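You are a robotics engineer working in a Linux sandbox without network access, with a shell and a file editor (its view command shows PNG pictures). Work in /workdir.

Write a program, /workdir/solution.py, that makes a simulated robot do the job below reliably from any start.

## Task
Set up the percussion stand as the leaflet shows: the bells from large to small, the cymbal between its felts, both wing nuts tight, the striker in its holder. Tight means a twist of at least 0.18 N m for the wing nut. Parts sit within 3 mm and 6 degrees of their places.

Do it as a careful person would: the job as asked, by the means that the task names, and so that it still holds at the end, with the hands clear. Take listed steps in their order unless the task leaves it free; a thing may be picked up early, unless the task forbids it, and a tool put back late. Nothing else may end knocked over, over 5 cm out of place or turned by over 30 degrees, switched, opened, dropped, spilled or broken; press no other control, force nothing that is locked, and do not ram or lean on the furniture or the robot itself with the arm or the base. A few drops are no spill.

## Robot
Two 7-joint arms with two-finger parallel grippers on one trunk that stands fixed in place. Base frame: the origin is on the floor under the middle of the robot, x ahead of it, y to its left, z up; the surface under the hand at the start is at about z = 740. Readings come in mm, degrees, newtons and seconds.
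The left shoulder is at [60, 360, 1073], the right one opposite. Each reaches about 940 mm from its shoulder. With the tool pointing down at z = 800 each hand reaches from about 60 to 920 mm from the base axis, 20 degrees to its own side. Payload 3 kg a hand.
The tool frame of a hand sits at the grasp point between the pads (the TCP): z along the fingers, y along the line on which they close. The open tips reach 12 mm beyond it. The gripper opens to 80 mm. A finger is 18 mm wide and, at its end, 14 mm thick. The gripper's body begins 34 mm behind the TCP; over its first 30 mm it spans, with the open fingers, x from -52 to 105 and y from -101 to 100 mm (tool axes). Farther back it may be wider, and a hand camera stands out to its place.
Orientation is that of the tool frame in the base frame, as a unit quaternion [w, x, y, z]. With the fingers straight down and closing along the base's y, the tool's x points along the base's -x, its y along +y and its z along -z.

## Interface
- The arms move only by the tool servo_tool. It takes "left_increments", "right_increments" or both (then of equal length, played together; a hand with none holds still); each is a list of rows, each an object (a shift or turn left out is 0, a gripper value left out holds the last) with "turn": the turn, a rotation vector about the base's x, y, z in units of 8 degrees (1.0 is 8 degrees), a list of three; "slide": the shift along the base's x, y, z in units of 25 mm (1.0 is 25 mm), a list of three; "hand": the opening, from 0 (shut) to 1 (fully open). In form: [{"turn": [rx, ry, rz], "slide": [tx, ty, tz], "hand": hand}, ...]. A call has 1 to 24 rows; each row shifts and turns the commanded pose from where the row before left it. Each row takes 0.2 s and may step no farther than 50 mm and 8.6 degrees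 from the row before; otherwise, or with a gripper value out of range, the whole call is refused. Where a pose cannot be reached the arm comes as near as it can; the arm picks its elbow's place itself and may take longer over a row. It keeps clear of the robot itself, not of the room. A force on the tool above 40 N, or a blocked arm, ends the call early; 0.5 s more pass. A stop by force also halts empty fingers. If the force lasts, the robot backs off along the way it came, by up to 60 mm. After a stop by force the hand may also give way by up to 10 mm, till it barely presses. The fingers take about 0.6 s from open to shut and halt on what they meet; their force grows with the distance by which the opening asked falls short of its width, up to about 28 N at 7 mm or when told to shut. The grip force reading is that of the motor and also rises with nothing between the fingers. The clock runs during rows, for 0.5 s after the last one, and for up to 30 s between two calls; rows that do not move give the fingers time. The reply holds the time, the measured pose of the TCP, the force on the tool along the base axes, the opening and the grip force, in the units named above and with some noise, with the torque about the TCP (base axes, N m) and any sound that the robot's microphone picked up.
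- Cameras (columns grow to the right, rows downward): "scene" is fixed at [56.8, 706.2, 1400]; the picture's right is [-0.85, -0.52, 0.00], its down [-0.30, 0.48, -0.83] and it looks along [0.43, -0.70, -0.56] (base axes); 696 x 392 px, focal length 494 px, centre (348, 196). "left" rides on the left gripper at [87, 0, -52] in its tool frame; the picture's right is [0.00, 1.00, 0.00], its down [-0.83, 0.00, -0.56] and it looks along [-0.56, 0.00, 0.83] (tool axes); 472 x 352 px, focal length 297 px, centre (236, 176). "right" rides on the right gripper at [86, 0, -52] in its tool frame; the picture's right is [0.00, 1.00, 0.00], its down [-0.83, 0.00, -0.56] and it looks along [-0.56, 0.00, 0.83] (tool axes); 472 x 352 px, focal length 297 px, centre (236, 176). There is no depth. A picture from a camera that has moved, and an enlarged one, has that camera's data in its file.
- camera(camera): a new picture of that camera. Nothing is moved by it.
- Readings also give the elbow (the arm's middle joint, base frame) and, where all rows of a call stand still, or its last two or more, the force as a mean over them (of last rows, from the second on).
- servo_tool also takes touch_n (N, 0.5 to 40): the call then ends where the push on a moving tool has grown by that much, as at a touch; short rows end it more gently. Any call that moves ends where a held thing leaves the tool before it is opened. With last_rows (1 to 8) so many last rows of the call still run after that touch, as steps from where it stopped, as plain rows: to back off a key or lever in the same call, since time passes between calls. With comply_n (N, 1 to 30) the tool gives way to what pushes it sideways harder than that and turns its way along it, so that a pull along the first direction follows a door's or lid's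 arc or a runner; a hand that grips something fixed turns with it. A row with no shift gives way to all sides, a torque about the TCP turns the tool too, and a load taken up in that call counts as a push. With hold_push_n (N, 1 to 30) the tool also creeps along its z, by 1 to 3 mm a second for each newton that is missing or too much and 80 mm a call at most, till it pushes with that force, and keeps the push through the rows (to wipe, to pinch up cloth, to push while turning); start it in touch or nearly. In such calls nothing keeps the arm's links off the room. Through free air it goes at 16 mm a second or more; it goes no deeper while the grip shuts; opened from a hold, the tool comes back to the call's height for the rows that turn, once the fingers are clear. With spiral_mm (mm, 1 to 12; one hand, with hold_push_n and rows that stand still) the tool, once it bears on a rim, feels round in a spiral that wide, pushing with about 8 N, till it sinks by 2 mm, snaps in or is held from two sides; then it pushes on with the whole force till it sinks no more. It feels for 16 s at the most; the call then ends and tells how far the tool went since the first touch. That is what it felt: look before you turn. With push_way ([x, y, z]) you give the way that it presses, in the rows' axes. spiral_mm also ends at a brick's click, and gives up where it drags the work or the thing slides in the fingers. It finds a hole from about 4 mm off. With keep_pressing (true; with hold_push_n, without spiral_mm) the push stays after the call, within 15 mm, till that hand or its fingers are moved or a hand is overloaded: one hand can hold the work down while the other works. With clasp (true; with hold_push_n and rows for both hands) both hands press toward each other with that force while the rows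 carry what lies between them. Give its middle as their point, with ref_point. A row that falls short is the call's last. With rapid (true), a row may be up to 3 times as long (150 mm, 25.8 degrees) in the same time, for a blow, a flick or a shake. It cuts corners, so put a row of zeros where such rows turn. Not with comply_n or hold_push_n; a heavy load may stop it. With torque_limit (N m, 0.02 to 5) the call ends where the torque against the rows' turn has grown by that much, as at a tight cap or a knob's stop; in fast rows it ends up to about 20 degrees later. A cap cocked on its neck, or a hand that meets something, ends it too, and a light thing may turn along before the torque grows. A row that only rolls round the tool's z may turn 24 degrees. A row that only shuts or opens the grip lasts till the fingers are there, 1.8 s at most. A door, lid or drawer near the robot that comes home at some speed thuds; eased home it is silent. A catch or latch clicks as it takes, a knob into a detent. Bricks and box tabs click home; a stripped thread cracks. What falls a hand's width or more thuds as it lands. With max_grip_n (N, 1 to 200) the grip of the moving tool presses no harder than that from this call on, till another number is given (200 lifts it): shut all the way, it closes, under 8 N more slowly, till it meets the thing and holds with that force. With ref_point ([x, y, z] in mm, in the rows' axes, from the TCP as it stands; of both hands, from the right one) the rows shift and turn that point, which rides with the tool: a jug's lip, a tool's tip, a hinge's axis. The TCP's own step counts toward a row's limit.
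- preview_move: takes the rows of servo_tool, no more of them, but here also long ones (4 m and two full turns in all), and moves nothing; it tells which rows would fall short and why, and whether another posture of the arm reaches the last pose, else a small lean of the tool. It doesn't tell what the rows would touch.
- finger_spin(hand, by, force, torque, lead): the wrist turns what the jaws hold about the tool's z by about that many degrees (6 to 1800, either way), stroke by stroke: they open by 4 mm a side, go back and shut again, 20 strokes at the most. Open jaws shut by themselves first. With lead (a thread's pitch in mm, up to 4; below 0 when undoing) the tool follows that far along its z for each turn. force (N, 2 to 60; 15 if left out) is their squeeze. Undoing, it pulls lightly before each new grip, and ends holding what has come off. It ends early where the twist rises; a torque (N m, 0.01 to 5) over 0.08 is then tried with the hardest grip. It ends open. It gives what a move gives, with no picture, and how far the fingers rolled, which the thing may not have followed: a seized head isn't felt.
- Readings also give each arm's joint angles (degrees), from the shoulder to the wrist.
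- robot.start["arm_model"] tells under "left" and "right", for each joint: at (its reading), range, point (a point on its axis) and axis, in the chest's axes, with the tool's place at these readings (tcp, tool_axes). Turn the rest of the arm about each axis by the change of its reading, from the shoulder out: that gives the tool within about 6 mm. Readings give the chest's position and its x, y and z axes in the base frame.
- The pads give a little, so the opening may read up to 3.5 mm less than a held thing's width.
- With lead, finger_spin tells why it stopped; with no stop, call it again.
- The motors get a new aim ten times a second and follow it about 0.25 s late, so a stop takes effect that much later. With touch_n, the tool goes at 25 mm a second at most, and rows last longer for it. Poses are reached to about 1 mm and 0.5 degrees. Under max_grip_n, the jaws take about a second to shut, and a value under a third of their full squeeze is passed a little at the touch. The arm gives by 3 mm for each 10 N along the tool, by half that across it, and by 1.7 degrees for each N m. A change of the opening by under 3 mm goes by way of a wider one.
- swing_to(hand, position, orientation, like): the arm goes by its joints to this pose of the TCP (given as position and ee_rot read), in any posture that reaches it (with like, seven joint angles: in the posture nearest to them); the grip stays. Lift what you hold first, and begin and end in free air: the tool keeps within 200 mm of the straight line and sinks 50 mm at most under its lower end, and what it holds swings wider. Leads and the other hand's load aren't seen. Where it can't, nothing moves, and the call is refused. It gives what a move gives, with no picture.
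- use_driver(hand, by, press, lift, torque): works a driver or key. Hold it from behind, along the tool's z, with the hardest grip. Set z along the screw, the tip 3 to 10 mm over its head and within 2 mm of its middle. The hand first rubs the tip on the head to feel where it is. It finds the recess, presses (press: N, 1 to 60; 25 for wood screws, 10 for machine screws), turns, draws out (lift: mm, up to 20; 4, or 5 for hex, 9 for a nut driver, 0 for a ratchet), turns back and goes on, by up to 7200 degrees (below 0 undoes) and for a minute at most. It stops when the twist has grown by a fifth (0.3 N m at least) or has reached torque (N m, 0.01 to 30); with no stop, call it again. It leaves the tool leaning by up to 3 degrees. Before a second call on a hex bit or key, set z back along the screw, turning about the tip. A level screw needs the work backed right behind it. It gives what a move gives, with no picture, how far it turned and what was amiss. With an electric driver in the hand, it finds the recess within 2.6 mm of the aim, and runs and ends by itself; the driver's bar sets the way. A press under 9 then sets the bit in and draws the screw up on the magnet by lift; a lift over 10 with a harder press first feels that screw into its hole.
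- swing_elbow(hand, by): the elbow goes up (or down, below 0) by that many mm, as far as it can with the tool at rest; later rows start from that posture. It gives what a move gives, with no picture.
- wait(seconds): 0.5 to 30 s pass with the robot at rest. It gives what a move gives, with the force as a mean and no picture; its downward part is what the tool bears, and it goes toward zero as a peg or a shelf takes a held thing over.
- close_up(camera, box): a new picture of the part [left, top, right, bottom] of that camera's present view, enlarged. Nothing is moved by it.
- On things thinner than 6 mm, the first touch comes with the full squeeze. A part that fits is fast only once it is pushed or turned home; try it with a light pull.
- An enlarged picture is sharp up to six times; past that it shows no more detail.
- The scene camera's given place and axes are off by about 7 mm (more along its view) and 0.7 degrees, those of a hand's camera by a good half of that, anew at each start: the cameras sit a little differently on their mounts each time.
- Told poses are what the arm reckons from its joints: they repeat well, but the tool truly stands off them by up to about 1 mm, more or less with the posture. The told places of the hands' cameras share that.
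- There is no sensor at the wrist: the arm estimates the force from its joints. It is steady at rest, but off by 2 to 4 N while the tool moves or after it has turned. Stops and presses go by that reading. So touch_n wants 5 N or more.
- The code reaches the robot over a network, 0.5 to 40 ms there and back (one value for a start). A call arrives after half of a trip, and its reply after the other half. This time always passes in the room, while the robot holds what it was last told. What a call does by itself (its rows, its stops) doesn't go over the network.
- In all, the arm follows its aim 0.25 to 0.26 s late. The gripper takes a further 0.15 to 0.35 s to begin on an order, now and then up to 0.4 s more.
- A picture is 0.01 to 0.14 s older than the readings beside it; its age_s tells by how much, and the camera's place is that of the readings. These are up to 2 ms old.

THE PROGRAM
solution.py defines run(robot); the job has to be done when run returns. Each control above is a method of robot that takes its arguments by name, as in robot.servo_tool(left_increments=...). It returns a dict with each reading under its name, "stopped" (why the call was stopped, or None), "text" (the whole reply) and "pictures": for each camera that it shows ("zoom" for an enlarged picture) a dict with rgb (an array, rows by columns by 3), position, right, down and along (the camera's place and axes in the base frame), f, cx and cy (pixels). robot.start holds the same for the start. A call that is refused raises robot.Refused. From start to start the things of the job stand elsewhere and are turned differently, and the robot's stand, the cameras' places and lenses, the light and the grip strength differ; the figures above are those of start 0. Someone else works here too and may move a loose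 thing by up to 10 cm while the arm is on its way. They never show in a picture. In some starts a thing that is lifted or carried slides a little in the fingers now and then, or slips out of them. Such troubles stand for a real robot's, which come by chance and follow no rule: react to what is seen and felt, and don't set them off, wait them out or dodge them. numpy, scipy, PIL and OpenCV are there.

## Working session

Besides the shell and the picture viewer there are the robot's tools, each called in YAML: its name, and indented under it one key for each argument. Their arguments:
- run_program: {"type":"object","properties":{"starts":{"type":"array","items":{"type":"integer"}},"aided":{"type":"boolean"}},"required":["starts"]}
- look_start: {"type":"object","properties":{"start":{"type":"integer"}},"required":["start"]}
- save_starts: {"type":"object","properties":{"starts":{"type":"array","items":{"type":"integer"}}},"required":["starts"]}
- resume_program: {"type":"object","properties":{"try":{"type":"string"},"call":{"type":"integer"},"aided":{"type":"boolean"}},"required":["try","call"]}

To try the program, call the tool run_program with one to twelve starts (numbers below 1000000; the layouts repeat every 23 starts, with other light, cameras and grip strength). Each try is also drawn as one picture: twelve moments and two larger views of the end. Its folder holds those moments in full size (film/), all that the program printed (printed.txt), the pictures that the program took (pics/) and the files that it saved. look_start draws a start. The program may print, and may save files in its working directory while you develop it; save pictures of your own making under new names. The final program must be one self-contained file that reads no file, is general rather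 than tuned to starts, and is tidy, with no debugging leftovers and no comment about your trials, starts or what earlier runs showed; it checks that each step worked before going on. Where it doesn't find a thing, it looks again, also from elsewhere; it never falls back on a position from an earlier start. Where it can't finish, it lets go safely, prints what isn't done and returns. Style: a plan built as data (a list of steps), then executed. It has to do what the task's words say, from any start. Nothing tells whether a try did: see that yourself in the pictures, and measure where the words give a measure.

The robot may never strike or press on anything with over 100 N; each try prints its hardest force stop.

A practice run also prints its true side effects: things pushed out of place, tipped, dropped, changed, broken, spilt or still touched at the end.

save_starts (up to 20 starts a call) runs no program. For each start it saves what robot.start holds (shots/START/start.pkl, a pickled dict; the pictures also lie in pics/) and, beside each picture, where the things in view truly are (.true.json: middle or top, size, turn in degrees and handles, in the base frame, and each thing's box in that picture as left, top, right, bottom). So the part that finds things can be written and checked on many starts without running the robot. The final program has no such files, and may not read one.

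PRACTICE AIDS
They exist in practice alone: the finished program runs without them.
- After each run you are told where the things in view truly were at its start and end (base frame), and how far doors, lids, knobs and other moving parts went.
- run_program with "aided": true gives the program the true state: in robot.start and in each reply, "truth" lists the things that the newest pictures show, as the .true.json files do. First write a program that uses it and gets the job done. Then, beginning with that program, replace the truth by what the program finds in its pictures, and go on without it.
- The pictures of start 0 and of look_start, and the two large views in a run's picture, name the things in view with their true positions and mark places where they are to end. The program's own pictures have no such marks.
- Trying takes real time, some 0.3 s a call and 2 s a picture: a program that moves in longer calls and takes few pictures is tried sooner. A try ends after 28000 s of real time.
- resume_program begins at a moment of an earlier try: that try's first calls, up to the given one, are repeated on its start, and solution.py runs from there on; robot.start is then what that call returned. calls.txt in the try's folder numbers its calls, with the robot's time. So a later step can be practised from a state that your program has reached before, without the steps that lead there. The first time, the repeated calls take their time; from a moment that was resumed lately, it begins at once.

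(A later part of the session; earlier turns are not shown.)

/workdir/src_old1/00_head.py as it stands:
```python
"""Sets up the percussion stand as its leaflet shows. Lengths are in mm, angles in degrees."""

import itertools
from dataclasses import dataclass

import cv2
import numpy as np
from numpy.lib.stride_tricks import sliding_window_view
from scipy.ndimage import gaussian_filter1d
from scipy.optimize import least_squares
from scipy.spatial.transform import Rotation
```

```bash
cd /workdir; wc -l src/*.py; cat dev/l.sh; for s in 40 27 42 32 26 28; do echo "=== $s"; awk '/STEP.*striker/{f=1} f' runs/025_start$s/log.txt | grep -E '^# [0-9]+ ' | cut -c1-200 | head -22; done
```

```text
   14 src/00_head.py
  123 src/10_geometry.py
  123 src/20_parts.py
  203 src/30_vision.py
  169 src/40_hand.py
  202 src/50_scene.py
  186 src/60_plan.py
  105 src/70_mover.py
  203 src/80_finder.py
  304 src/90_job.py
 1632 total
#!/bin/bash
# l.sh RUN PATTERN [width]
d=/workdir/runs/$1; [ -d $d ] || d=$(ls -d $d* | head -1); grep -aE "$2" $d/log.txt | sed -E 's/ on the (bell|cymbal) rod//; s/servo_tool//; s/; the commanded pose[^"]*//; s/_increments//; s/.stops so far[^N]*N.,? ?//; s/\[\]$//; s/\x27//g; s/, /,/g; s/the force on the tool changed by as much as was asked/TOUCH/' | cut -c1-${3:-230}
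=== 40
# 966 STEP striker on the holder
# 966 cpu 236.07 09:01:52
# 971 recheck striker 0.69 [811.98 266.71 819.29] [-1.24 -0.69 -0.05] [-0.01  0.03  1.  ]
# 974 recheck striker 0.72 [811.77 266.71 819.23] [-0.21  0.   -0.07] [-0.01  0.03  1.  ]
# 974 take striker left [811.28 268.12 869.27] -5.01 1.71 29
# 979 tip 0.73 [-4.45  0.26  0.  ]
# 979 held striker 0.83 [-1.59 -0.36 53.16] [-1.96 -0.36  2.67] [ 1.24 -0.27] 12.40
# 983 guide striker on the holder 0.81 [738.38 201.48 792.91] [-0.28 -0.28 -0.  ]
# 985 tip 0.69 [-7.51  0.14  0.  ]
# 985 held striker 0.84 [-1.77 -0.3  54.37] [-0.18  0.07  1.21] [ 1.4  -0.33] 12.40
# 987 settle [ 0.17 -0.38 -0.1 ]
# 988 push [738.97 200.99 856.2 ] 25.29 [-0.2  0.  -0.4]
# 989 push [738.57 200.88 856.2 ] 25.30 [-0.4 -0.2  0.2]
# 990 feel [-0.7  1.   0. ] -0.00 [-1.3 -1.2  5.3]
# 991 feel [-0.3 -1.  -0.1] -0.10 [ 0.4 -0.8  6.8]
# 992 feel [ 0.5  0.6 -0.1] -0.10 [ 0.7 -0.5  6.1]
# 993 feel [-1.6  0.  -0.2] -0.20 [-0.1 -0.9  5.8]
# 994 feel [ 1.2 -0.6  0. ] -0.00 [-1.   0.4  5.9]
# 995 feel [-0.4  1.3 -0.2] -0.20 [-1.1 -0.9  6.2]
# 996 feel [-0.9 -1.2 -0.1] -0.10 [ 0.2 -1.6  6.2]
# 997 feel [ 1.6  0.6 -0.1] -0.10 [ 0.1 -1.9  4.8]
# 998 feel [-1.2  0.6 -0.1] -0.10 [ 0.  -1.6  6.6]
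=== 27
# 862 STEP striker on the holder
# 862 cpu 213.99 08:59:39
# 867 recheck striker 0.70 [664.54 264.76 819.32] [0.35 0.   0.11] [-0.02  0.03  1.  ]
# 870 recheck striker 0.73 [664.63 264.75 819.24] [ 0.09 -0.01 -0.08] [-0.01  0.03  1.  ]
# 870 take striker left [663.61 266.14 869.29] -5.02 1.97 29
# 875 tip 0.67 [-3.13  0.14  0.  ]
# 875 held striker 0.83 [-2.27 -0.98 52.19] [-1.88 -0.98  2.6 ] [ 0.89 -0.37] 12.20
# 879 guide striker on the holder 0.80 [591.53 200.46 792.99] [ 0.16 -0.73  0.  ]
# 881 tip 0.71 [-7.12  1.99  0.  ]
# 881 held striker 0.78 [-2.7  -0.79 53.49] [-0.42  0.19  1.3 ] [ 1.34 -0.4 ] 12.20
# 883 settle [ 0.55 -0.37  0.08]
# 884 settle [ 0.31 -0.34 -0.12]
# 885 settle [-0.35  0.64  0.18]
# 886 settle [-0.35 -0.47  0.08]
# 887 settle [-0.31 -0.12  0.08]
# 888 push [591.58 200.81 856.37] 25.38 [ 1.  -1.1  1. ]
# 889 push [591.68 200.71 856.37] 25.38 [-0.1 -2.8  1.9]
# 890 feel [ 0.1  0.1 -0.1] -0.10 [-0.6 -1.6  6.9]
# 891 feel [ 0.5 -1.3 -0.1] -0.10 [-1.9  0.9  5.1]
# 892 feel [ 1.   1.2 -0.3] -0.30 [-2.3  0.8  6.3]
# 893 feel [-1.  -0.2 -0.3] -0.30 [-1.6  0.2  7.3]
# 894 feel [ 1.6 -0.3 -0.3] -0.30 [-1.2 -0.2  7.3]
=== 42
# 884 STEP striker on the holder
# 884 cpu 197.27 09:00:16
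# 887 resync [-0.26  1.58  0.06] [0.11 0.23 0.9 ]
# 890 recheck striker 0.72 [662.92 367.92 819.65] [-0.43  0.78 -0.05] [-0.02  0.03  1.  ]
# 893 recheck striker 0.73 [662.62 368.08 819.65] [-0.3   0.16  0.  ] [-0.01  0.03  1.  ]
# 893 take striker left [661.87 369.45 869.62] -0.01 1.79 29
# 898 tip 0.79 [-2.64 -0.08  0.  ]
# 898 held striker 0.85 [-2.19  0.58 52.89] [-2.16  0.58  3.04] [0.79 0.39] 12.20
# 902 guide striker on the holder 0.83 [588.24 303.6  793.26] [-0.95  0.03 -0.  ]
# 904 tip 0.73 [-4.9   0.29  0.  ]
# 904 held striker 0.82 [-1.61  0.86 52.79] [ 0.58  0.27 -0.1 ] [1.2  0.18] 12.20
# 906 settle [ 0.33 -0.48  0.73]
# 907 settle [-0.43  0.02  0.73]
# 908 push [587.94 302.98 857.89] 26.63 [ 0.1 -0.5  0.8]
# 909 push [588.04 302.88 857.89] 26.63 [0.4 0.  0.4]
# 910 feel [-0.2  1.   0. ] 0.00 [-0.7 -1.3  4.8]
# 911 feel [ 0.5 -0.5 -0.3] -0.30 [-1.  -1.8  4.1]
# 912 feel [ 0.7  1.7 -0.1] -0.10 [-1.6 -1.7  3.8]
# 913 feel [-0.9 -0.2  0. ] 0.00 [-1.   0.3  4.5]
# 914 feel [ 1.2  0.  -0.1] -0.10 [-1.3 -0.2  5.3]
# 915 feel [ 0.1  1.6 -0.2] -0.20 [ 1.4 -0.5  4.7]
# 916 feel [-0.7 -0.9 -0.3] -0.30 [0.8 1.  5.3]
=== 32
# 871 STEP striker on the holder
# 871 cpu 167.03 08:58:36
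# 878 recheck striker 0.70 [764.44 219.26 820.91] [-0.74  1.26 -0.1 ] [-0.02  0.03  1.  ]
# 881 recheck striker 0.69 [764.17 219.37 820.89] [-0.27  0.11 -0.02] [-0.02  0.03  1.  ]
# 881 take striker left [762.97 220.81 870.87] -5.02 2.15 29
# 886 tip 0.60 [-2.49  0.28  0.  ]
# 886 held striker 0.81 [-2.47  0.98 53.29] [-3.08  0.98  3.47] [0.85 0.67] 12.40
# 890 guide striker on the holder 0.80 [691.37 155.05 794.57] [-0.47  0.22 -0.  ]
# 892 tip 0.71 [-9.9   3.39  0.  ]
# 892 held striker 0.72 [-2.03  1.4  55.21] [0.44 0.43 1.92] [0.98 0.23] 12.40
# 894 settle [ 0.23 -0.45 -0.01]
# 895 settle [ 0.13 -0.45  0.19]
# 896 settle [-0.47  0.25  0.29]
# 897 settle [-0.57  0.15  0.09]
# 898 settle [ 0.43 -0.35 -0.01]
# 899 settle [ 0.43 -0.35  0.19]
# 900 push [691.85 155.58 856.66] 24.09 [0.9 0.3 0.7]
# 901 push [691.95 155.48 856.66] 24.09 [-0.1 -0.4  0.3]
# 902 feel [-0.6  0.4 -0.1] -0.10 [-0.8  0.1  5.3]
# 903 feel [-0.3 -1.1 -0.1] -0.10 [-0.3  0.5  4.9]
# 904 feel [ 0.4  1.1 -0.1] -0.10 [-0.9  0.4  5.1]
# 905 feel [-1.4 -0.5 -0.1] -0.10 [-0.4  1.5  5.6]
=== 26
# 843 STEP striker on the holder
# 843 cpu 134.46 08:57:43
# 848 recheck striker 0.70 [762.43 315.93 819.6 ] [-1.09 -0.44 -0.07] [-0.02  0.03  1.  ]
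# 851 recheck striker 0.74 [762.33 315.79 819.54] [-0.09 -0.14 -0.06] [-0.01  0.03  1.  ]
# 851 take striker left [761.37 317.22 869.57] -0.02 1.97 29
# 856 tip 0.72 [-5.55 -0.02  0.  ]
# 856 held striker 0.84 [-0.95 -0.62 53.61] [-1.53 -0.62  2.93] [0.9  0.01] 12.30
# 860 guide striker on the holder 0.82 [689.66 250.93 793.23] [ 0.21 -0.59  0.01]
# 862 tip 0.70 [-6.71  0.48  0.  ]
# 862 held striker 0.81 [-0.17 -0.42 52.58] [ 0.78  0.2  -1.03] [ 1.44 -0.11] 12.30
# 864 settle [-0.27 -0.07 -0.49]
# 865 push [690.01 250.98 831.43] 0.21 [-0.6 -1.1 -0.4]
# 870 inspect striker on the holder 0.72 [-0.85 -0.69  3.01] 0.06 0.90
# 873 inspect striker on the holder 0.68 [1.03 0.97 2.05] 0.32 1.48
# 877 PRINT The stand is set up.
=== 28
# 813 STEP striker on the holder
# 813 cpu 132.09 08:55:24
# 818 recheck striker 0.71 [616.55 167.3  817.86] [ 0.36  2.85 -1.86] [-0.01  0.03  1.  ]
# 821 recheck striker 0.73 [615.84 166.97 818.55] [-0.71 -0.34  0.69] [-0.01  0.03  1.  ]
# 821 take striker right [615.2  168.51 867.83] 20.00 1.92 29
# 826 tip 0.77 [-4.21 -1.53  0.  ]
# 826 held striker 0.83 [-3.56 -0.71 52.  ] [-2.27 -0.71  1.99] [1.24 0.26] 12.10
# 830 guide striker on the holder 0.79 [542.81 103.   792.18] [ 0.67 -0.28  0.  ]
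# 832 tip 0.70 [-7.53 -1.8   0.  ]
# 832 held striker 0.83 [-3.34 -0.62 53.08] [0.22 0.1  1.08] [1.64 0.2 ] 12.10
# 834 settle [-0.05 -0.35 -0.12]
# 835 push [543.33 102.97 830.15] -0.02 [ 2.7  2.1 -1.6]
# 840 inspect striker on the holder 0.69 [ 0.33  0.06 -0.82] 0.03 0.28
# 843 inspect striker on the holder 0.62 [-0.24 -0.35  0.  ] 0.39 0.07
# 847 PRINT The stand is set up.
```

```bash
cd /workdir; cat src/90_job.py
```

```text
# ---------------------------------------------------------------- the job

ATTEMPTS = 6
MOST_STROKES = 45
STOP_TORQUES = 0.7, 0.7, 0.8, 0.9, 1.0, 1.1  # N m, stall after stall; the reading wanders by half of that while the arm turns
TORQUE_DOUBT = 0.24  # N m; the most by which it is off at rest


class Job(Finder):
    """Carries out the steps of the plan."""

    grip = None  # the last grip taken

    # ---- taking and holding

    def holds(self):
        return self.held is not None and self.hand.opening > min(7, self.held.width - 4.5)

    def holds_squarely(self):
        return -4 < self.hand.opening - self.held.width < 2.5

    def level(self):
        """The height of the held part's middle."""
        return self.hand.pose.at(self.held.pose.p)[2]

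    def choose(self, options):
        """The first of the grips to which its arm gets, with that hand put to work; or None."""
        for grip in itertools.islice(options, 30):
            self.use(grip.hand)
            if self.can_travel(grip.tool):
                return grip
        return None

    def close_on(self, grip):
        """Comes down from just above the grip and shuts the fingers."""
        hand, name = self.hand, grip.part.kind.name
        note("take", name, hand.side, grip.tool.p, hand.yaw(grip.tool), angle(grip.tool.axis, -Z), grip.opening)
        if not any(hand.move(grip.tool, step=5, touch_n=8) for _ in range(2)) and hand.pose.p[2] > grip.tool.p[2] + 2:
            raise Trouble(f"the hand met something beside the {name}")
        hand.set_opening(0)
        pose = hand.pose.inverse() @ grip.part.pose
        self.grip, self.held = grip, Part(grip.part.kind, pose.shifted(-Y * pose.p[1])).righted()
        if not self.holds_squarely():
            self.held = None
            hand.set_opening(grip.opening)
            raise Trouble(f"the fingers missed the {name}")

    def pick_up(self, part, options):
        """Looks at the part, grips it in the best of the ways that `options` yields, and lifts it."""
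        grip = self.choose(options(part))
        if grip:
            self.look_closely(part.pose.p, self.hand.yaw(grip.tool), grip.opening)
            self.recheck(part, 14)
        for _ in range(3):
            grip = self.choose(options(part))
            if grip is None:
                break
            self.travel(grip.tool.shifted(Z * 45), grip.opening)
            in_view = (self.hand.pose @ self.hand.camera).p[2] > part.pose.p[2] + 40
            shift = self.recheck(part, 6) if in_view else np.zeros(3)
            grip.tool = grip.tool.shifted(shift * [1, 1, 0])
            if np.linalg.norm(shift) < 2.5:
                break
        self.scene.loose.remove(part)
        if grip is None:
            raise Trouble(f"no hand gets at the {part.kind.name}")
        self.close_on(grip)
        self.glide(self.hand.aim.shifted(40 * (part.pose.axis if part.pose.axis[2] > 0.99 else Z)), step=10)
        self.measure_held()

    def measure_held(self):
        """Measures how the part sits between the fingers."""
        hand, kind, tool = self.hand, self.held.kind, self.hand.pose
        if not self.holds():
            raise Trouble(f"the {kind.name} has left the fingers")
        picture = hand.look_at(kind.shape, tool @ self.held.pose, 7)
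        side_on = abs(self.held.slant) > 25  # then the camera cannot tell how it leans
        pace = 0 if side_on else min(8, 150 / kind.shape.reach)
        poses = [tool @ Pose(0 * X, turn(Y * pace * count)) @ self.held.pose for count in range(-4, 5)]
        freedom = (1, 3, 1, 1, 0.2, 1) if side_on else (6, 3, 6, 1, 8, 4 if kind is NUT or abs(self.held.slant) > 15 else 0.1)
        seen, pose = match(picture, kind.shape, poses, 2.5 if side_on else (2.5, 9), freedom, tool.R)
        if side_on and seen < GLIMPSED:
            seen, pose = GLIMPSED, poses[0]
        if kind is CYMBAL or kind in BELLS:
            mouth = hand.close_up(pose.at(Z * kind.mouth), 22 if kind is CYMBAL else 8)
            pose = refine([picture, mouth], kind.shape, pose, freedom, tool.R, (0.8, 0.4, 0.3))
        elif kind is STRIKER and pose.axis[2] > 0.9 and self.held.slant > -25:
            pivot, tip = pose.at([Z * pose.local(tool.p)[2], Z * kind.mouth])
            tip_seen, end = match(hand.close_up(tip, 16), STRIKER_TIP, [Pose(tip, pose.R)], (3, 12), (3, 3, 0.1, *UPRIGHT), level=True)
            if tip_seen > SURE:
                pose = Pose(pivot, turn_onto(tip - pivot, end.p - pivot)) @ pose.shifted(-pivot)
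            note("tip", tip_seen, end.p - tip)
        note("held", kind.name, seen, (tool.inverse() @ pose).p, (tool.inverse() @ pose).p - self.held.pose.p, np.degrees((tool.inverse() @ pose).axis[:2]), hand.opening)
        if seen < GLIMPSED or not self.holds_squarely():
            raise Trouble(f"the {kind.name} sits askew in the fingers")
        self.held = Part(kind, tool.inverse() @ pose).righted()

    def let_go(self):
        self.hand.set_opening(max(self.held.width, self.hand.opening) + RELEASE_PLAY)
        self.held = None

    def set_down(self):
        """Puts the held part on a free place of the board: upright if it can, else as it lay."""
        hand, held = self.hand, self.held
        attitudes = [holding_upright(held, Z, 0).R] if abs(held.slant) < 75 and held.kind is not STRIKER else []
        for axes in (*attitudes, self.grip.tool.R):
            tool = next(filter(self.can_travel, itertools.islice(free_places(self.scene, self.hands, hand, held, axes), 30)), None)
            if tool:
                note("set down", held.kind.name, tool.at(held.pose.p), angle(tool.axis, -Z), (tool @ held.pose).axis)
                self.travel(tool.shifted(Z * 20))
                self.push_down(tool.at(held.pose.p)[2])
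                part = Part(held.kind, hand.pose @ held.pose)
                self.let_go()
                self.scene.loose.append(part)
                return
        raise Trouble(f"there is no room to set the {held.kind.name} down")

    def move_aside(self, part):
        if part in self.scene.loose:
            self.pick_up(part, lambda part: grips(self.scene, self.hands, part))
            self.set_down()

    def fetch(self, step):
        """Takes up a part for the step, by way of a better place if no hand can bring it straight to its peg."""

        def options(part):
            return direct_grips(self.scene, self.hands, part, step)

        if len(self.scene.of_kind(step.kind)) < self.scene.wanted(step.kind):
            self.survey([step.kind])
        for _ in range(5):
            parts = self.scene.of_kind(step.kind)
            if not parts:
                raise Trouble(f"no {step.kind.name} is to be seen")
            part = next((part for part in parts if any(grips(self.scene, self.hands, part))), None)
            if part and self.choose(options(part)):
                if step.kind is CYMBAL or part.lies:  # once it is held, the camera has no good view of its peg
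                    self.look_closely(self.scene.guide(step)[1].p, 0)
                    self.sight_guide(step)
                return self.pick_up(part, options)
            self.move_aside(part or in_the_way(self.scene, self.hands, parts[0]) or parts[0])
        raise Trouble(f"no grip brings the {step.kind.name} to its place")

    # ---- mounting

    def line_up(self, step):
        """Brings the held part's mouth just over the end that it has to meet."""
        hand, kind = self.hand, step.kind
        poised = self.scene.stand.at(step.peg.top) + hand.bias + Z * (14 + 1.2 * min(kind.radius, 30) + kind.height / 2)
        yaw = next((yaw for yaw in dockings(self.scene, hand, self.held, step)
                    if self.can_travel(holding_upright(self.held, poised, yaw))), None)
        if yaw is None:
            raise Trouble(f"the {kind.name} cannot be brought to its place as it is held")
        out_of_sight_line = turn(Z * yaw) @ X * 0.55 * max(self.held.slant - 10, 0)
        self.travel(holding_upright(self.held, poised + out_of_sight_line, yaw))
        hand.rest()
        if kind is not CYMBAL:
            self.sight_guide(step)
        self.measure_held()
        top = self.scene.guide(step)[1].p + hand.bias
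        self.glide(holding_upright(self.held, np.r_[top[:2], poised[2] - 5], yaw),
                   holding_upright(self.held, top + Z * (7 - kind.mouth), yaw), step=8)
        hand.settle(self.held.pose.at(Z * kind.mouth), top + Z * 2.5)

    def push_down(self, height):
        """Lowers the held part's middle to that height, or till it meets something; gives the mm that are left."""
        left = self.level() - height
        while left > 1:
            whole_way = self.hand.move(self.hand.aim.shifted(-Z * left), step=3, touch_n=7)
            if not self.holds():
                raise Trouble(f"the {self.held.kind.name} has left the fingers")
            before, left = left, self.level() - height
            note("push", (self.hand.pose @ self.held.pose).p, left, self.hand.reading("ft_force"))
            if whole_way or before - left < 1:
                break
        return left

    def feel_in(self):
        """Dabs the part on what it has caught on, farther and farther round, till it sinks."""
        start, caught = self.hand.aim, self.level()
        for count in range(1, 32):
            spot = start.shifted(turn(Z * 137.5 * count) @ X * (0.3 + 0.45 * np.sqrt(count)) + Z)
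            self.glide(Pose([*self.hand.aim.p[:2], spot.p[2]], spot.R), spot, spot, spot.shifted(-Z * 3.8), step=2.5)
            note("feel", self.hand.pose.p - start.p, self.level() - caught, self.hand.reading("ft_force"))
            if self.level() < caught - 1.7:
                return
        raise Trouble(f"the {self.held.kind.name} does not go on")

    def work_down(self, height):
        """Works the held part down its peg to that height."""
        for _ in range(5):
            if self.push_down(height) < 2.5:
                return
            self.feel_in()
        raise Trouble(f"the {self.held.kind.name} jams")

    def slide_down(self, step):
        lowest = lowest_level(self.scene, self.held, step, self.hand.yaw(self.hand.aim))
        self.work_down(lowest + self.hand.bias[2] + 0.5)
        self.let_go()

    def screw_down(self, step):
        """Runs the held nut down by half turns, with a new hold for each, till it is tight."""
        hand = self.hand
        top, seat = self.scene.guide(step)[1].p + hand.bias, self.scene.seat(step).p + hand.bias
        self.work_down(top[2] - 1.5)
        nut, level, self.held = self.held, self.level(), None
        last = hand.middle_yaw(top) - 90
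        yaw = last + 45 - wrap(heading((hand.aim @ nut.pose).R[:, 0]) - hand.yaw(hand.aim) + 45, 180)
        stalls = 0
        for _ in range(MOST_STROKES):
            level = max(level - THREAD_PITCH * (hand.yaw(hand.aim) - yaw) / 360, seat[2])
            ran_free = hand.move(holding_upright(nut, np.r_[top[:2], level - 1], yaw),
                                 torque_limit=STOP_TORQUES[min(stalls, len(STOP_TORQUES) - 1)])
            stalls, strain = (0, 0) if ran_free else (stalls + 1, hand.twist())
            hand.set_opening(WING_SPAN + 12)
            if ran_free:
                nut, yaw = Part(NUT, Pose(Z * NUT.grip_z, tool_axes())), last
                self.glide(holding_upright(nut, np.r_[top[:2], level], last + 180))
                self.arrive(hand.aim, 1.2)
            elif strain - hand.twist() > TIGHT + TORQUE_DOUBT:
                note("tight", strain - hand.reading("wrist_torque")[2], level - seat[2], _)
                return
            hand.set_opening(0)
            if hand.opening < NUT.grip_width - 4:
                break
        hand.set_opening(WING_SPAN + 12)
        raise Trouble("the wing nut does not get tight")

    def mount(self, step, stuck):
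        """Brings the held part onto its peg, or takes hold of the one that is stuck there, and takes it home."""
        if stuck:
            grip = self.choose(grips(self.scene, self.hands[:1], stuck))
            if grip is None:
                raise Trouble(f"no hand gets at the {step.kind.name}")
            self.travel(grip.tool.shifted(Z * 30), grip.opening)
            self.close_on(grip)
        else:
            self.line_up(step)
        getattr(self, step.action)(step)

    # ---- seeing it through

    def attempt(self, action, *arguments):
        """Tells whether the action worked; if not, frees the hand."""
        try:
            action(*arguments)
            return True
        except (Trouble, self.robot.Refused) as trouble:
            print(f"Setback: {trouble}.")
            note("SETBACK", trouble)
        self.hand.rest()
        if self.holds() and action != self.set_down:
            self.attempt(self.set_down)
        if not self.holds():
            self.held = None
            self.hand.set_opening(max(self.hand.opening, 24))
        return False

    def persist(self, action, *arguments):
        if not any(self.attempt(action, *arguments) for _ in range(ATTEMPTS)):
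            raise Trouble("it failed again and again")

    def prepare(self):
        self.persist(self.locate_stand)
        self.persist(self.survey, {step.kind for step in PLAN})
        self.scene.note_props()
        for part in hemmed_in(self.scene, self.hands):
            self.attempt(self.move_aside, part)

    def carry_out(self, step):
        found = None
        for _ in range(ATTEMPTS):
            if found is None:
                self.persist(self.fetch, step)
            worked = self.attempt(self.mount, step, found)
            found = self.find_on_peg(step) if worked else None
            if not found or found.support < SEEN:
                self.persist(self.survey, [step.kind])
                found = None if self.all_found([step.kind]) else found if worked else self.find_on_peg(step, SEEN)
            gap = found and abs((found.pose.p - self.hand.bias - self.scene.seat(step).p)[2])
            home = found and gap < (7 if step.kind is STRIKER else 3)
            if home and (worked or step.kind is not NUT):
                return self.scene.mount(step)
        raise Trouble(f"the {step.kind.name} does not come to its place")

    def withdraw(self):
        for hand in self.hands:
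            self.hand = hand
            self.attempt(self.park)


def run(robot):
    job = Job(robot)
    try:
        job.prepare()
        for step in PLAN:
            note("STEP", step)
            job.carry_out(step)
    except (Trouble, robot.Refused) as trouble:
        print(f"Stopped: {trouble}.")
    job.withdraw()
    undone = PLAN[len(job.scene.mounted) if job.scene else 0:]
    print("Not done: " + "; ".join(map(str, undone)) if undone else "The stand is set up.")
```

```bash
cd /workdir; cat src/00_head.py src/20_parts.py src/30_vision.py
```

```text
"""Sets up the percussion stand as its leaflet shows. Lengths are in mm, angles in degrees."""

import contextlib
import copy
import itertools
from dataclasses import dataclass

import cv2
import numpy as np
from numpy.lib.stride_tricks import sliding_window_view
from scipy.ndimage import gaussian_filter1d
from scipy.optimize import least_squares
from scipy.spatial.transform import Rotation

# ---------------------------------------------------------------- the kit


def tube(radius, height, bore, creases=()):
    top = height / 2
    return Shape(rims=[(radius, top, 1), (radius, -top, -1)], holes=[(bore, top, 1), (bore, -top, -1)],
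                 walls=[[(radius, -top), (radius, top)]], creases=creases)


def rounded(radius, top, corner):
    """The profile of a rounded upper edge."""
    a = np.linspace(0, np.pi / 2, 9)
    return list(zip(radius - corner * (1 - np.cos(a)), top - corner * (1 - np.sin(a))))


def cup(radius):
    return Shape(rims=[(radius, -9, -1)], holes=[(3.5, 9, 1), (radius - 2.5, -9, -1)],
                 walls=[[(radius, -9), *rounded(radius, 9, 9.7)]])


def wings():
    """The edges of a wing nut's two wings, which stand along its x."""
    corners = [(5.5, 6.5), (12, 15.2), (16.5, 14.8), (19.3, 13), (18, 1.3), (8.5, -2.2)]
    creases = []
    for (x0, z0), (x1, z1) in zip(corners, corners[1:]):
        for wing, side in itertools.product((1, -1), repeat=2):
            rim = unit(np.array([wing * (z0 - z1), 0, x1 - x0]))
            creases.append((np.array([wing * x0, 1.8 * side, z0]), np.array([wing * x1, 1.8 * side, z1]), side * Y, rim))
    return creases


@dataclass(frozen=True, eq=False)
class Kind:
    """A sort of part. Its frame sits at half its height, with z along its bore."""

    name: str
    shape: Shape
    colour: str
    radius: float
    height: float
    grip_width: float
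    grip_z: float  # where the TCP is in a grip from above
    rise: float  # what it adds to the height of a stack
    reversible: bool = False
    side_grips: tuple = (0, -4, 4, -8, 8)  # where along it the TCP may be when it lies on its side

    def unlikeness(self, axes, others):
        """How different such a part looks in two attitudes."""
        along, across = axes[:, 2] @ others[:, 2], axes[:, 0] @ others[:, 0]
        return 1 - (abs(along) if self.reversible else along) + (1 - abs(across) if self.shape.creases else 0)

    @property
    def mouth(self):
        """The height, in its own frame, at which it meets its peg and at which it rests."""
        return self.height / 2 - (self.rise or self.height)


SPACER = Kind("spacer", tube(8, 20, 3.5), "black", 8, 20, 16, 9, 20, True)
BELLS = [Kind(f"{size} mm bell", cup(size / 2), "brass", size / 2, 18, size, 4.5, 2.5) for size in (58, 53, 48, 43, 38)]
NUT = Kind("wing nut", tube(8.5, 13, 3.3, wings()), "pale", 8.5, 13, 17, 9, 13, side_grips=(8,))
WASHER = Kind("seat washer", tube(18, 4, 3.5), "pale", 18, 4, 36, 7.5, 4, True)
SLEEVE = Kind("sleeve", tube(6, 25, 3.5), "pale", 6, 25, 12, 12, 0, True)
FELT = Kind("felt", tube(16, 12, 6.5), "red", 16, 12, 32, 8.5, 12, True)
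CYMBAL = Kind("cymbal", Shape(rims=[(74.9, -9, 1), (21.4, 11.1, 1), (21.8, -3.3, 0)], holes=[(6.5, 12, 1)],
                              walls=[[(21.8, -3.3), (21.6, 11)]]), "brass", 75, 24, 43.5, 11.5, 2)
STRIKER = Kind("striker", Shape(rims=[(6.4, 19.2, -1)], walls=[[(2.7, -62), (2.7, 10)], [(6.4, 19.2), (6.4, 64)],
                                                               rounded(6.4, 67.5, 3)]), "brass", 6.5, 135, 13, 50, 0,
               side_grips=(45, 57, 35, 0, -15, -30, -45))
STRIKER_TIP = Shape(rims=[(2.7, 0, -1)], walls=[[(2.7, 0), (2.7, 14)]])
SHAFT_WIDTH = 5.4
WING_SPAN = 38.5
PROP_HEIGHT = 4
THREAD_LENGTH = 17.5
THREAD_PITCH = 1
TIGHT = 0.18  # N m

HOLDER = tube(9, 30, 3.4)
ROD_END = Shape(rims=[(1.9, 0, 1)], walls=[[(3, -10), (3, -1.8), (1.9, 0)]])
SLEEVE_END = Shape(rims=[(6, 0, 1)], walls=[[(6, -10), (6, 0)]])
HOLDER_END = Shape(rims=[(9, 0, 1), (9, -30, 0)], holes=[(3.4, 0, 1)], walls=[[(9, -30), (9, 0)]])
LONG_ROD = Shape(rims=[(2, 0, 1), (3, -17.5, 0)], walls=[[(3, -125), (3, -60)], [(3, -60), (3, -1.5)]])
POST = Shape(rims=[(2, 21.3, 1), (3, 3.8, 0), (7.9, -21.5, 1)], walls=[[(3, -20), (3, 19.8)], [(8, -45), (8, -22)]])

# Places in the stand's frame: its origin is on the board under the middle of its plate, the holder is toward y.
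HOLDER_AT, POST_AT = np.array([0, 112, 30]), np.array([0, -70, 81.4])


@dataclass(frozen=True, eq=False)
class Peg:
    """A place on the stand that takes parts: its upper end, and the height on which the first part rests."""

    name: str
    top: tuple
    floor: float
    end: Shape


BELL_ROD = Peg("bell rod", (0, 55, 140), 15, ROD_END)
CYMBAL_ROD = Peg("cymbal rod", (0, -70, 102.7), 60, ROD_END)
STRIKER_HOLDER = Peg("holder", (0, 112, 45), 15, HOLDER_END)


@dataclass(frozen=True, eq=False)
class Step:
    action: str
    kind: Kind
    peg: Peg
    over_sleeve: bool = False

    def __str__(self):
        return f"{self.kind.name} on the {self.peg.name}"


PLAN = [
    *(Step("slide_down", kind, BELL_ROD) for bell in BELLS for kind in (SPACER, bell)),
    Step("screw_down", NUT, BELL_ROD),
    Step("slide_down", WASHER, CYMBAL_ROD),
    Step("slide_down", SLEEVE, CYMBAL_ROD),
    *(Step("slide_down", kind, CYMBAL_ROD, over_sleeve=True) for kind in (FELT, CYMBAL, FELT)),
    Step("screw_down", NUT, CYMBAL_ROD),
    Step("slide_down", STRIKER, STRIKER_HOLDER),
]

# ---------------------------------------------------------------- pictures

GLIMPSED, SEEN, SURE, PLAIN = 0.28, 0.42, 0.52, 0.72  # grades of an outline's support


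class Picture:
    """A picture with its camera, corrected by `mount` (a turn and a shift in the camera's axes)."""

    def __init__(self, data, mount):
        self.data = data
        self.rgb = np.asarray(data["rgb"], np.float32)
        self.size = np.array(self.rgb.shape[1::-1])
        self.f = data["f"]
        self.centre = np.array([data["cx"], data["cy"]]) - 0.5
        self.fields = {}
        self.remount(mount)

    def remount(self, mount):
        told = unit(np.array([self.data[name] for name in ("right", "down", "along")], float))
        self.axes = turn(mount[:3]) @ told
        self.eye = np.array(self.data["position"], float) + mount[3:] @ told

    def depth(self, points):
        return (points - self.eye) @ self.axes[2]

    def project(self, points):
        seen = (points - self.eye) @ self.axes.T
        return self.centre + self.f * seen[..., :2] / np.maximum(seen[..., 2:], 1)

    def on_level(self, pixels, z):
        """Where the rays of these pixels meet the level at height z."""
        rays = ((pixels - self.centre) / self.f) @ self.axes[:2] + self.axes[2]
        return self.eye + rays * (z - self.eye[2]) / np.minimum(rays[..., 2:], -1e-3)

    def within(self, pixels, margin=0):
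        return ((pixels >= margin) & (pixels <= self.size - 1 - margin)).all(-1)

    def sample(self, pixels, image=None):
        grid = np.asarray(pixels, np.float32).reshape(len(pixels), -1, 2)
        image = self.rgb if image is None else image
        values = cv2.remap(image, grid, None, cv2.INTER_LINEAR, borderMode=cv2.BORDER_REPLICATE)
        return values.reshape(np.shape(pixels)[:-1] + image.shape[2:])

    def field(self, scale):
        """Edge directions as (cos, sin) of the doubled angle, with a length near 1 on clear edges."""
        if scale not in self.fields:
            small = cv2.resize(self.rgb, None, fx=1 / scale, fy=1 / scale, interpolation=cv2.INTER_AREA)
            tone = np.log(cv2.GaussianBlur(small, (0, 0), 0.8) + 25)
            gx, gy = (cv2.Scharr(tone, -1, dx, 1 - dx, scale=1 / 32) for dx in (1, 0))
            xx, yy, xy = (cv2.GaussianBlur(g.mean(2), (0, 0), 0.7) for g in (gx * gx, gy * gy, gx * gy))
            grain = 6 * np.percentile(xx + yy, 25) + 1e-5
            glare = 0.08 * cv2.dilate(xx + yy, np.ones((5, 5)))
            self.fields[scale] = np.dstack([xx - yy, 2 * xy]) / (xx + yy + grain + glare)[..., None]
        return self.fields[scale]

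    def scale_for(self, shape, pose, pixels):
        """The reduction at which the shape's body has about that radius."""
        radius = max(wall[:, 0].max() for wall in shape.walls)
        return int(np.clip(round(self.f * min(radius, 14) / self.depth(pose.p) / pixels), 1, 8))

    def outline(self, shape, pose):
        """The shape's visible edge points in its own frame, with their pixels and normals."""
        points, tangents = shape.edges(pose.local(self.eye))
        pixels = self.project(pose.at(points))
        along = unit(self.project(pose.at(points + 0.01 * tangents)) - pixels + 1e-12)
        return points, pixels, along[:, ::-1] * [1, -1]


def doubled(normals):
    return np.c_[normals[:, 0] ** 2 - normals[:, 1] ** 2, 2 * normals[:, 0] * normals[:, 1]]


def support(picture, shape, pose):
    """How much of the shape's outline the picture shows, from 0 to about 0.9."""
    _, pixels, normals = picture.outline(shape, pose)
    inside = picture.within(pixels)
    scale = picture.scale_for(shape, pose, 24)
    found = picture.sample((pixels + 0.5) / scale - 0.5, picture.field(scale))
    return float((found * doubled(normals))[inside].sum() / max(inside.sum(), 0.7 * len(inside)))


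def sweep(picture, shape, pose, within):
    """Slides the outline up to `within` mm (or so many sideways and so many up and down); gives the best score and its pose."""
    scale = picture.scale_for(shape, pose, 11)
    field = picture.field(scale)
    _, pixels, normals = picture.outline(shape, pose)
    step = picture.depth(pose.p) * scale / picture.f
    span = min(int(np.max(within) / step) + 1, max(field.shape))
    padded = np.pad(np.moveaxis(field, 2, 0), ((0, 0), (2 * span, 2 * span), (2 * span, 2 * span)))
    cells = np.rint((pixels + 0.5) / scale - 0.5).astype(int) + span
    side = 2 * span + 1
    inside = ((cells >= 0) & (cells <= np.array(padded.shape[:0:-1]) - side)).all(1)
    patches = sliding_window_view(padded, (side, side), axis=(1, 2))[:, cells[inside, 1], cells[inside, 0]]
    scores = np.tensordot(doubled(normals)[inside].T.astype(np.float32), patches, 2)
    scores[:, np.abs(np.arange(side) - span) > np.min(within) / step + 1] = -np.inf
    v, u = np.unravel_index(scores.argmax(), scores.shape)
    return scores[v, u] / len(cells), pose.shifted(np.array([u - span, v - span]) * step @ picture.axes[:2])


def onto_level(picture, pose, z):
    """The pose moved along its line of sight to height z."""
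    return Pose(picture.on_level(picture.project(pose.p), z), pose.R)


def nearest_edges(picture, shape, pose, window):
    """For each outline point, the edge found within `window` mm along its normal."""
    points, pixels, normals = picture.outline(shape, pose)
    span = max(2.0, window * picture.f / picture.depth(pose.p))
    steps = np.arange(-np.ceil(span) - 2, np.ceil(span) + 2.1, 0.5)
    lines = pixels[:, None] + steps[:, None] * normals[:, None]
    aside = (normals[:, ::-1] * [1, -1])[:, None]
    profile = np.mean([picture.sample(lines + k * aside) for k in (-1.5, -0.5, 0.5, 1.5)], axis=0)
    slope = np.linalg.norm(gaussian_filter1d(profile, 1.6, axis=1, order=1, mode="nearest"), axis=2)
    before, middle, after = slope[:, :-2], slope[:, 1:-1], slope[:, 2:]
    merit = np.sqrt(middle) * ((middle > before) & (middle >= after)) * np.exp(-(steps[1:-1] / span) ** 2)
    best = np.arange(len(points)), merit.argmax(1)
    bend = np.minimum(before[best] - 2 * middle[best] + after[best], -1e-6)
    offset = steps[1:-1][best[1]] + 0.25 * (before[best] - after[best]) / bend
    keep = (merit[best] > 0) & picture.within(pixels, 2)
    weight = middle[best] / (middle[best] + 1.5)
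    return points[keep], (pixels + offset[:, None] * normals)[keep], normals[keep], weight[keep]


def refine(pictures, shape, pose, freedom, frame=np.eye(3), windows=(1.5, 0.9, 0.5, 0.3)):
    """Fits the pose to the edges in the pictures.

    `freedom` tells how far it may stray: three shifts and three turns along the axes of `frame`.
    """
    freedom = np.array(freedom, float)

    def posed(change):
        return Pose(pose.p + frame @ change[:3], turn(frame @ change[3:]) @ pose.R)

    def misfit(change):
        trial = posed(change)
        parts = [change / freedom]
        for picture, (points, edges, normals, weight) in matches:
            off = ((picture.project(trial.at(points)) - edges) * normals).sum(1)
            soft = max(0.5, 0.25 * window * picture.f / picture.depth(pose.p))
            parts.append(0.5 * weight * np.sign(off) * soft * np.sqrt(np.log1p((off / soft) ** 2)))
        return np.concatenate(parts)

    change = np.zeros(6)
    for window in windows:
        matches = [(picture, nearest_edges(picture, shape, posed(change), window)) for picture in pictures]
        change = change + least_squares(lambda more: misfit(change + more), np.zeros(6), max_nfev=12).x
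    return posed(change)


def fit_mount(pictures, poses):
    """The camera correction under which pictures of one thing agree, its place, and the gaps left."""
    seen = [picture.axes @ (pose.p - picture.eye) for picture, pose in zip(pictures, poses)]

    def gaps(unknown):
        for picture, spot in zip(pictures, seen):
            picture.remount(unknown[:6])
            gap, sight = picture.axes @ (unknown[6:] - picture.eye) - spot, unit(spot)
            yield gap - 0.7 * sight * (gap @ sight)

    def misfit(unknown):
        return np.concatenate([*gaps(unknown), unknown[:3] / 5, unknown[3:6] / 50])

    unknown = least_squares(misfit, np.r_[np.zeros(6), poses[0].p], loss="soft_l1", f_scale=0.4).x
    return unknown[:6], unknown[6:], np.linalg.norm(list(gaps(unknown)), axis=1)


def busy_spots(picture, z):
    """Places on the level z where edges of many directions meet, as (strength, place)."""
    field = picture.field(1)
    blur = 7 * picture.f / picture.depth(picture.on_level(picture.size / 2, z))
    strength = cv2.GaussianBlur(np.linalg.norm(field, axis=2) ** 2, (0, 0), blur)
    straight = cv2.GaussianBlur(field * np.linalg.norm(field, axis=2, keepdims=True), (0, 0), blur)
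    busy = strength - np.linalg.norm(straight, axis=2)
    peaks = (busy == cv2.dilate(busy, np.ones((int(2 * blur),) * 2))) & (busy > np.median(busy) + 0.015)
    return [(busy[v, u], picture.on_level(np.array([u, v]), z)) for v, u in np.argwhere(peaks)]


def colour_fits(picture, kind, pose):
    """Whether what lies within the outline has the colour of that kind of part; a bell's must end at the outline."""
    points, pixels, _ = picture.outline(kind.shape, pose)
    hull = cv2.convexHull(np.rint(pixels[flat(points) < kind.radius + 1]).astype(np.int32))
    inside = cv2.fillConvexPoly(np.zeros(picture.rgb.shape[:2], np.uint8), hull, 1)
    away = cv2.distanceTransform(1 - inside, cv2.DIST_L2, 3) - cv2.distanceTransform(inside, cv2.DIST_L2, 3)
    away = np.clip(away, -1e4, 1e4) * picture.depth(pose.p) / picture.f
    body, ground, edge, fringe = zones = [picture.rgb[(away > low) & (away < high)] + 3
                                          for low, high in ((-99, 0), (1, 8), (-2.6, 0), (0, 2.6))]
    if min(map(len, zones)) == 0:
        return False
    red, green, blue = np.median(body, axis=0)
    if red > 1.7 * blue:
        spills = kind in BELLS and np.median(edge[:, 2] / edge[:, 0]) > 0.6 * np.median(fringe[:, 2] / fringe[:, 0])
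        return kind.colour == ("red" if green - blue < 0.25 * (red - blue) else "brass") and not spills
    shade, light = np.percentile(body.sum(1), (30, 85)) / np.median(ground.sum(1))
    return kind.colour == "black" and shade < 1.05 or kind.colour == "pale" and light > 1.1


def match(picture, shape, poses, within, freedom, frame=np.eye(3), level=False):
    """The best fit of the shape near any of the poses, as (support, pose). With `level`, it keeps their height."""
    swept = sorted(((*sweep(picture, shape, pose, within), pose) for pose in poses), key=lambda entry: -entry[0])
    starts = [onto_level(picture, found, given.p[2]) if level else found for _, found, given in swept[:2]]
    fits = [refine([picture], shape, start, freedom, frame) for start in (*starts, poses[0])[:2]] if swept[0][0] > 0.2 else starts
    return max(((support(picture, shape, pose), pose) for pose in fits), key=lambda fit: fit[0])
```

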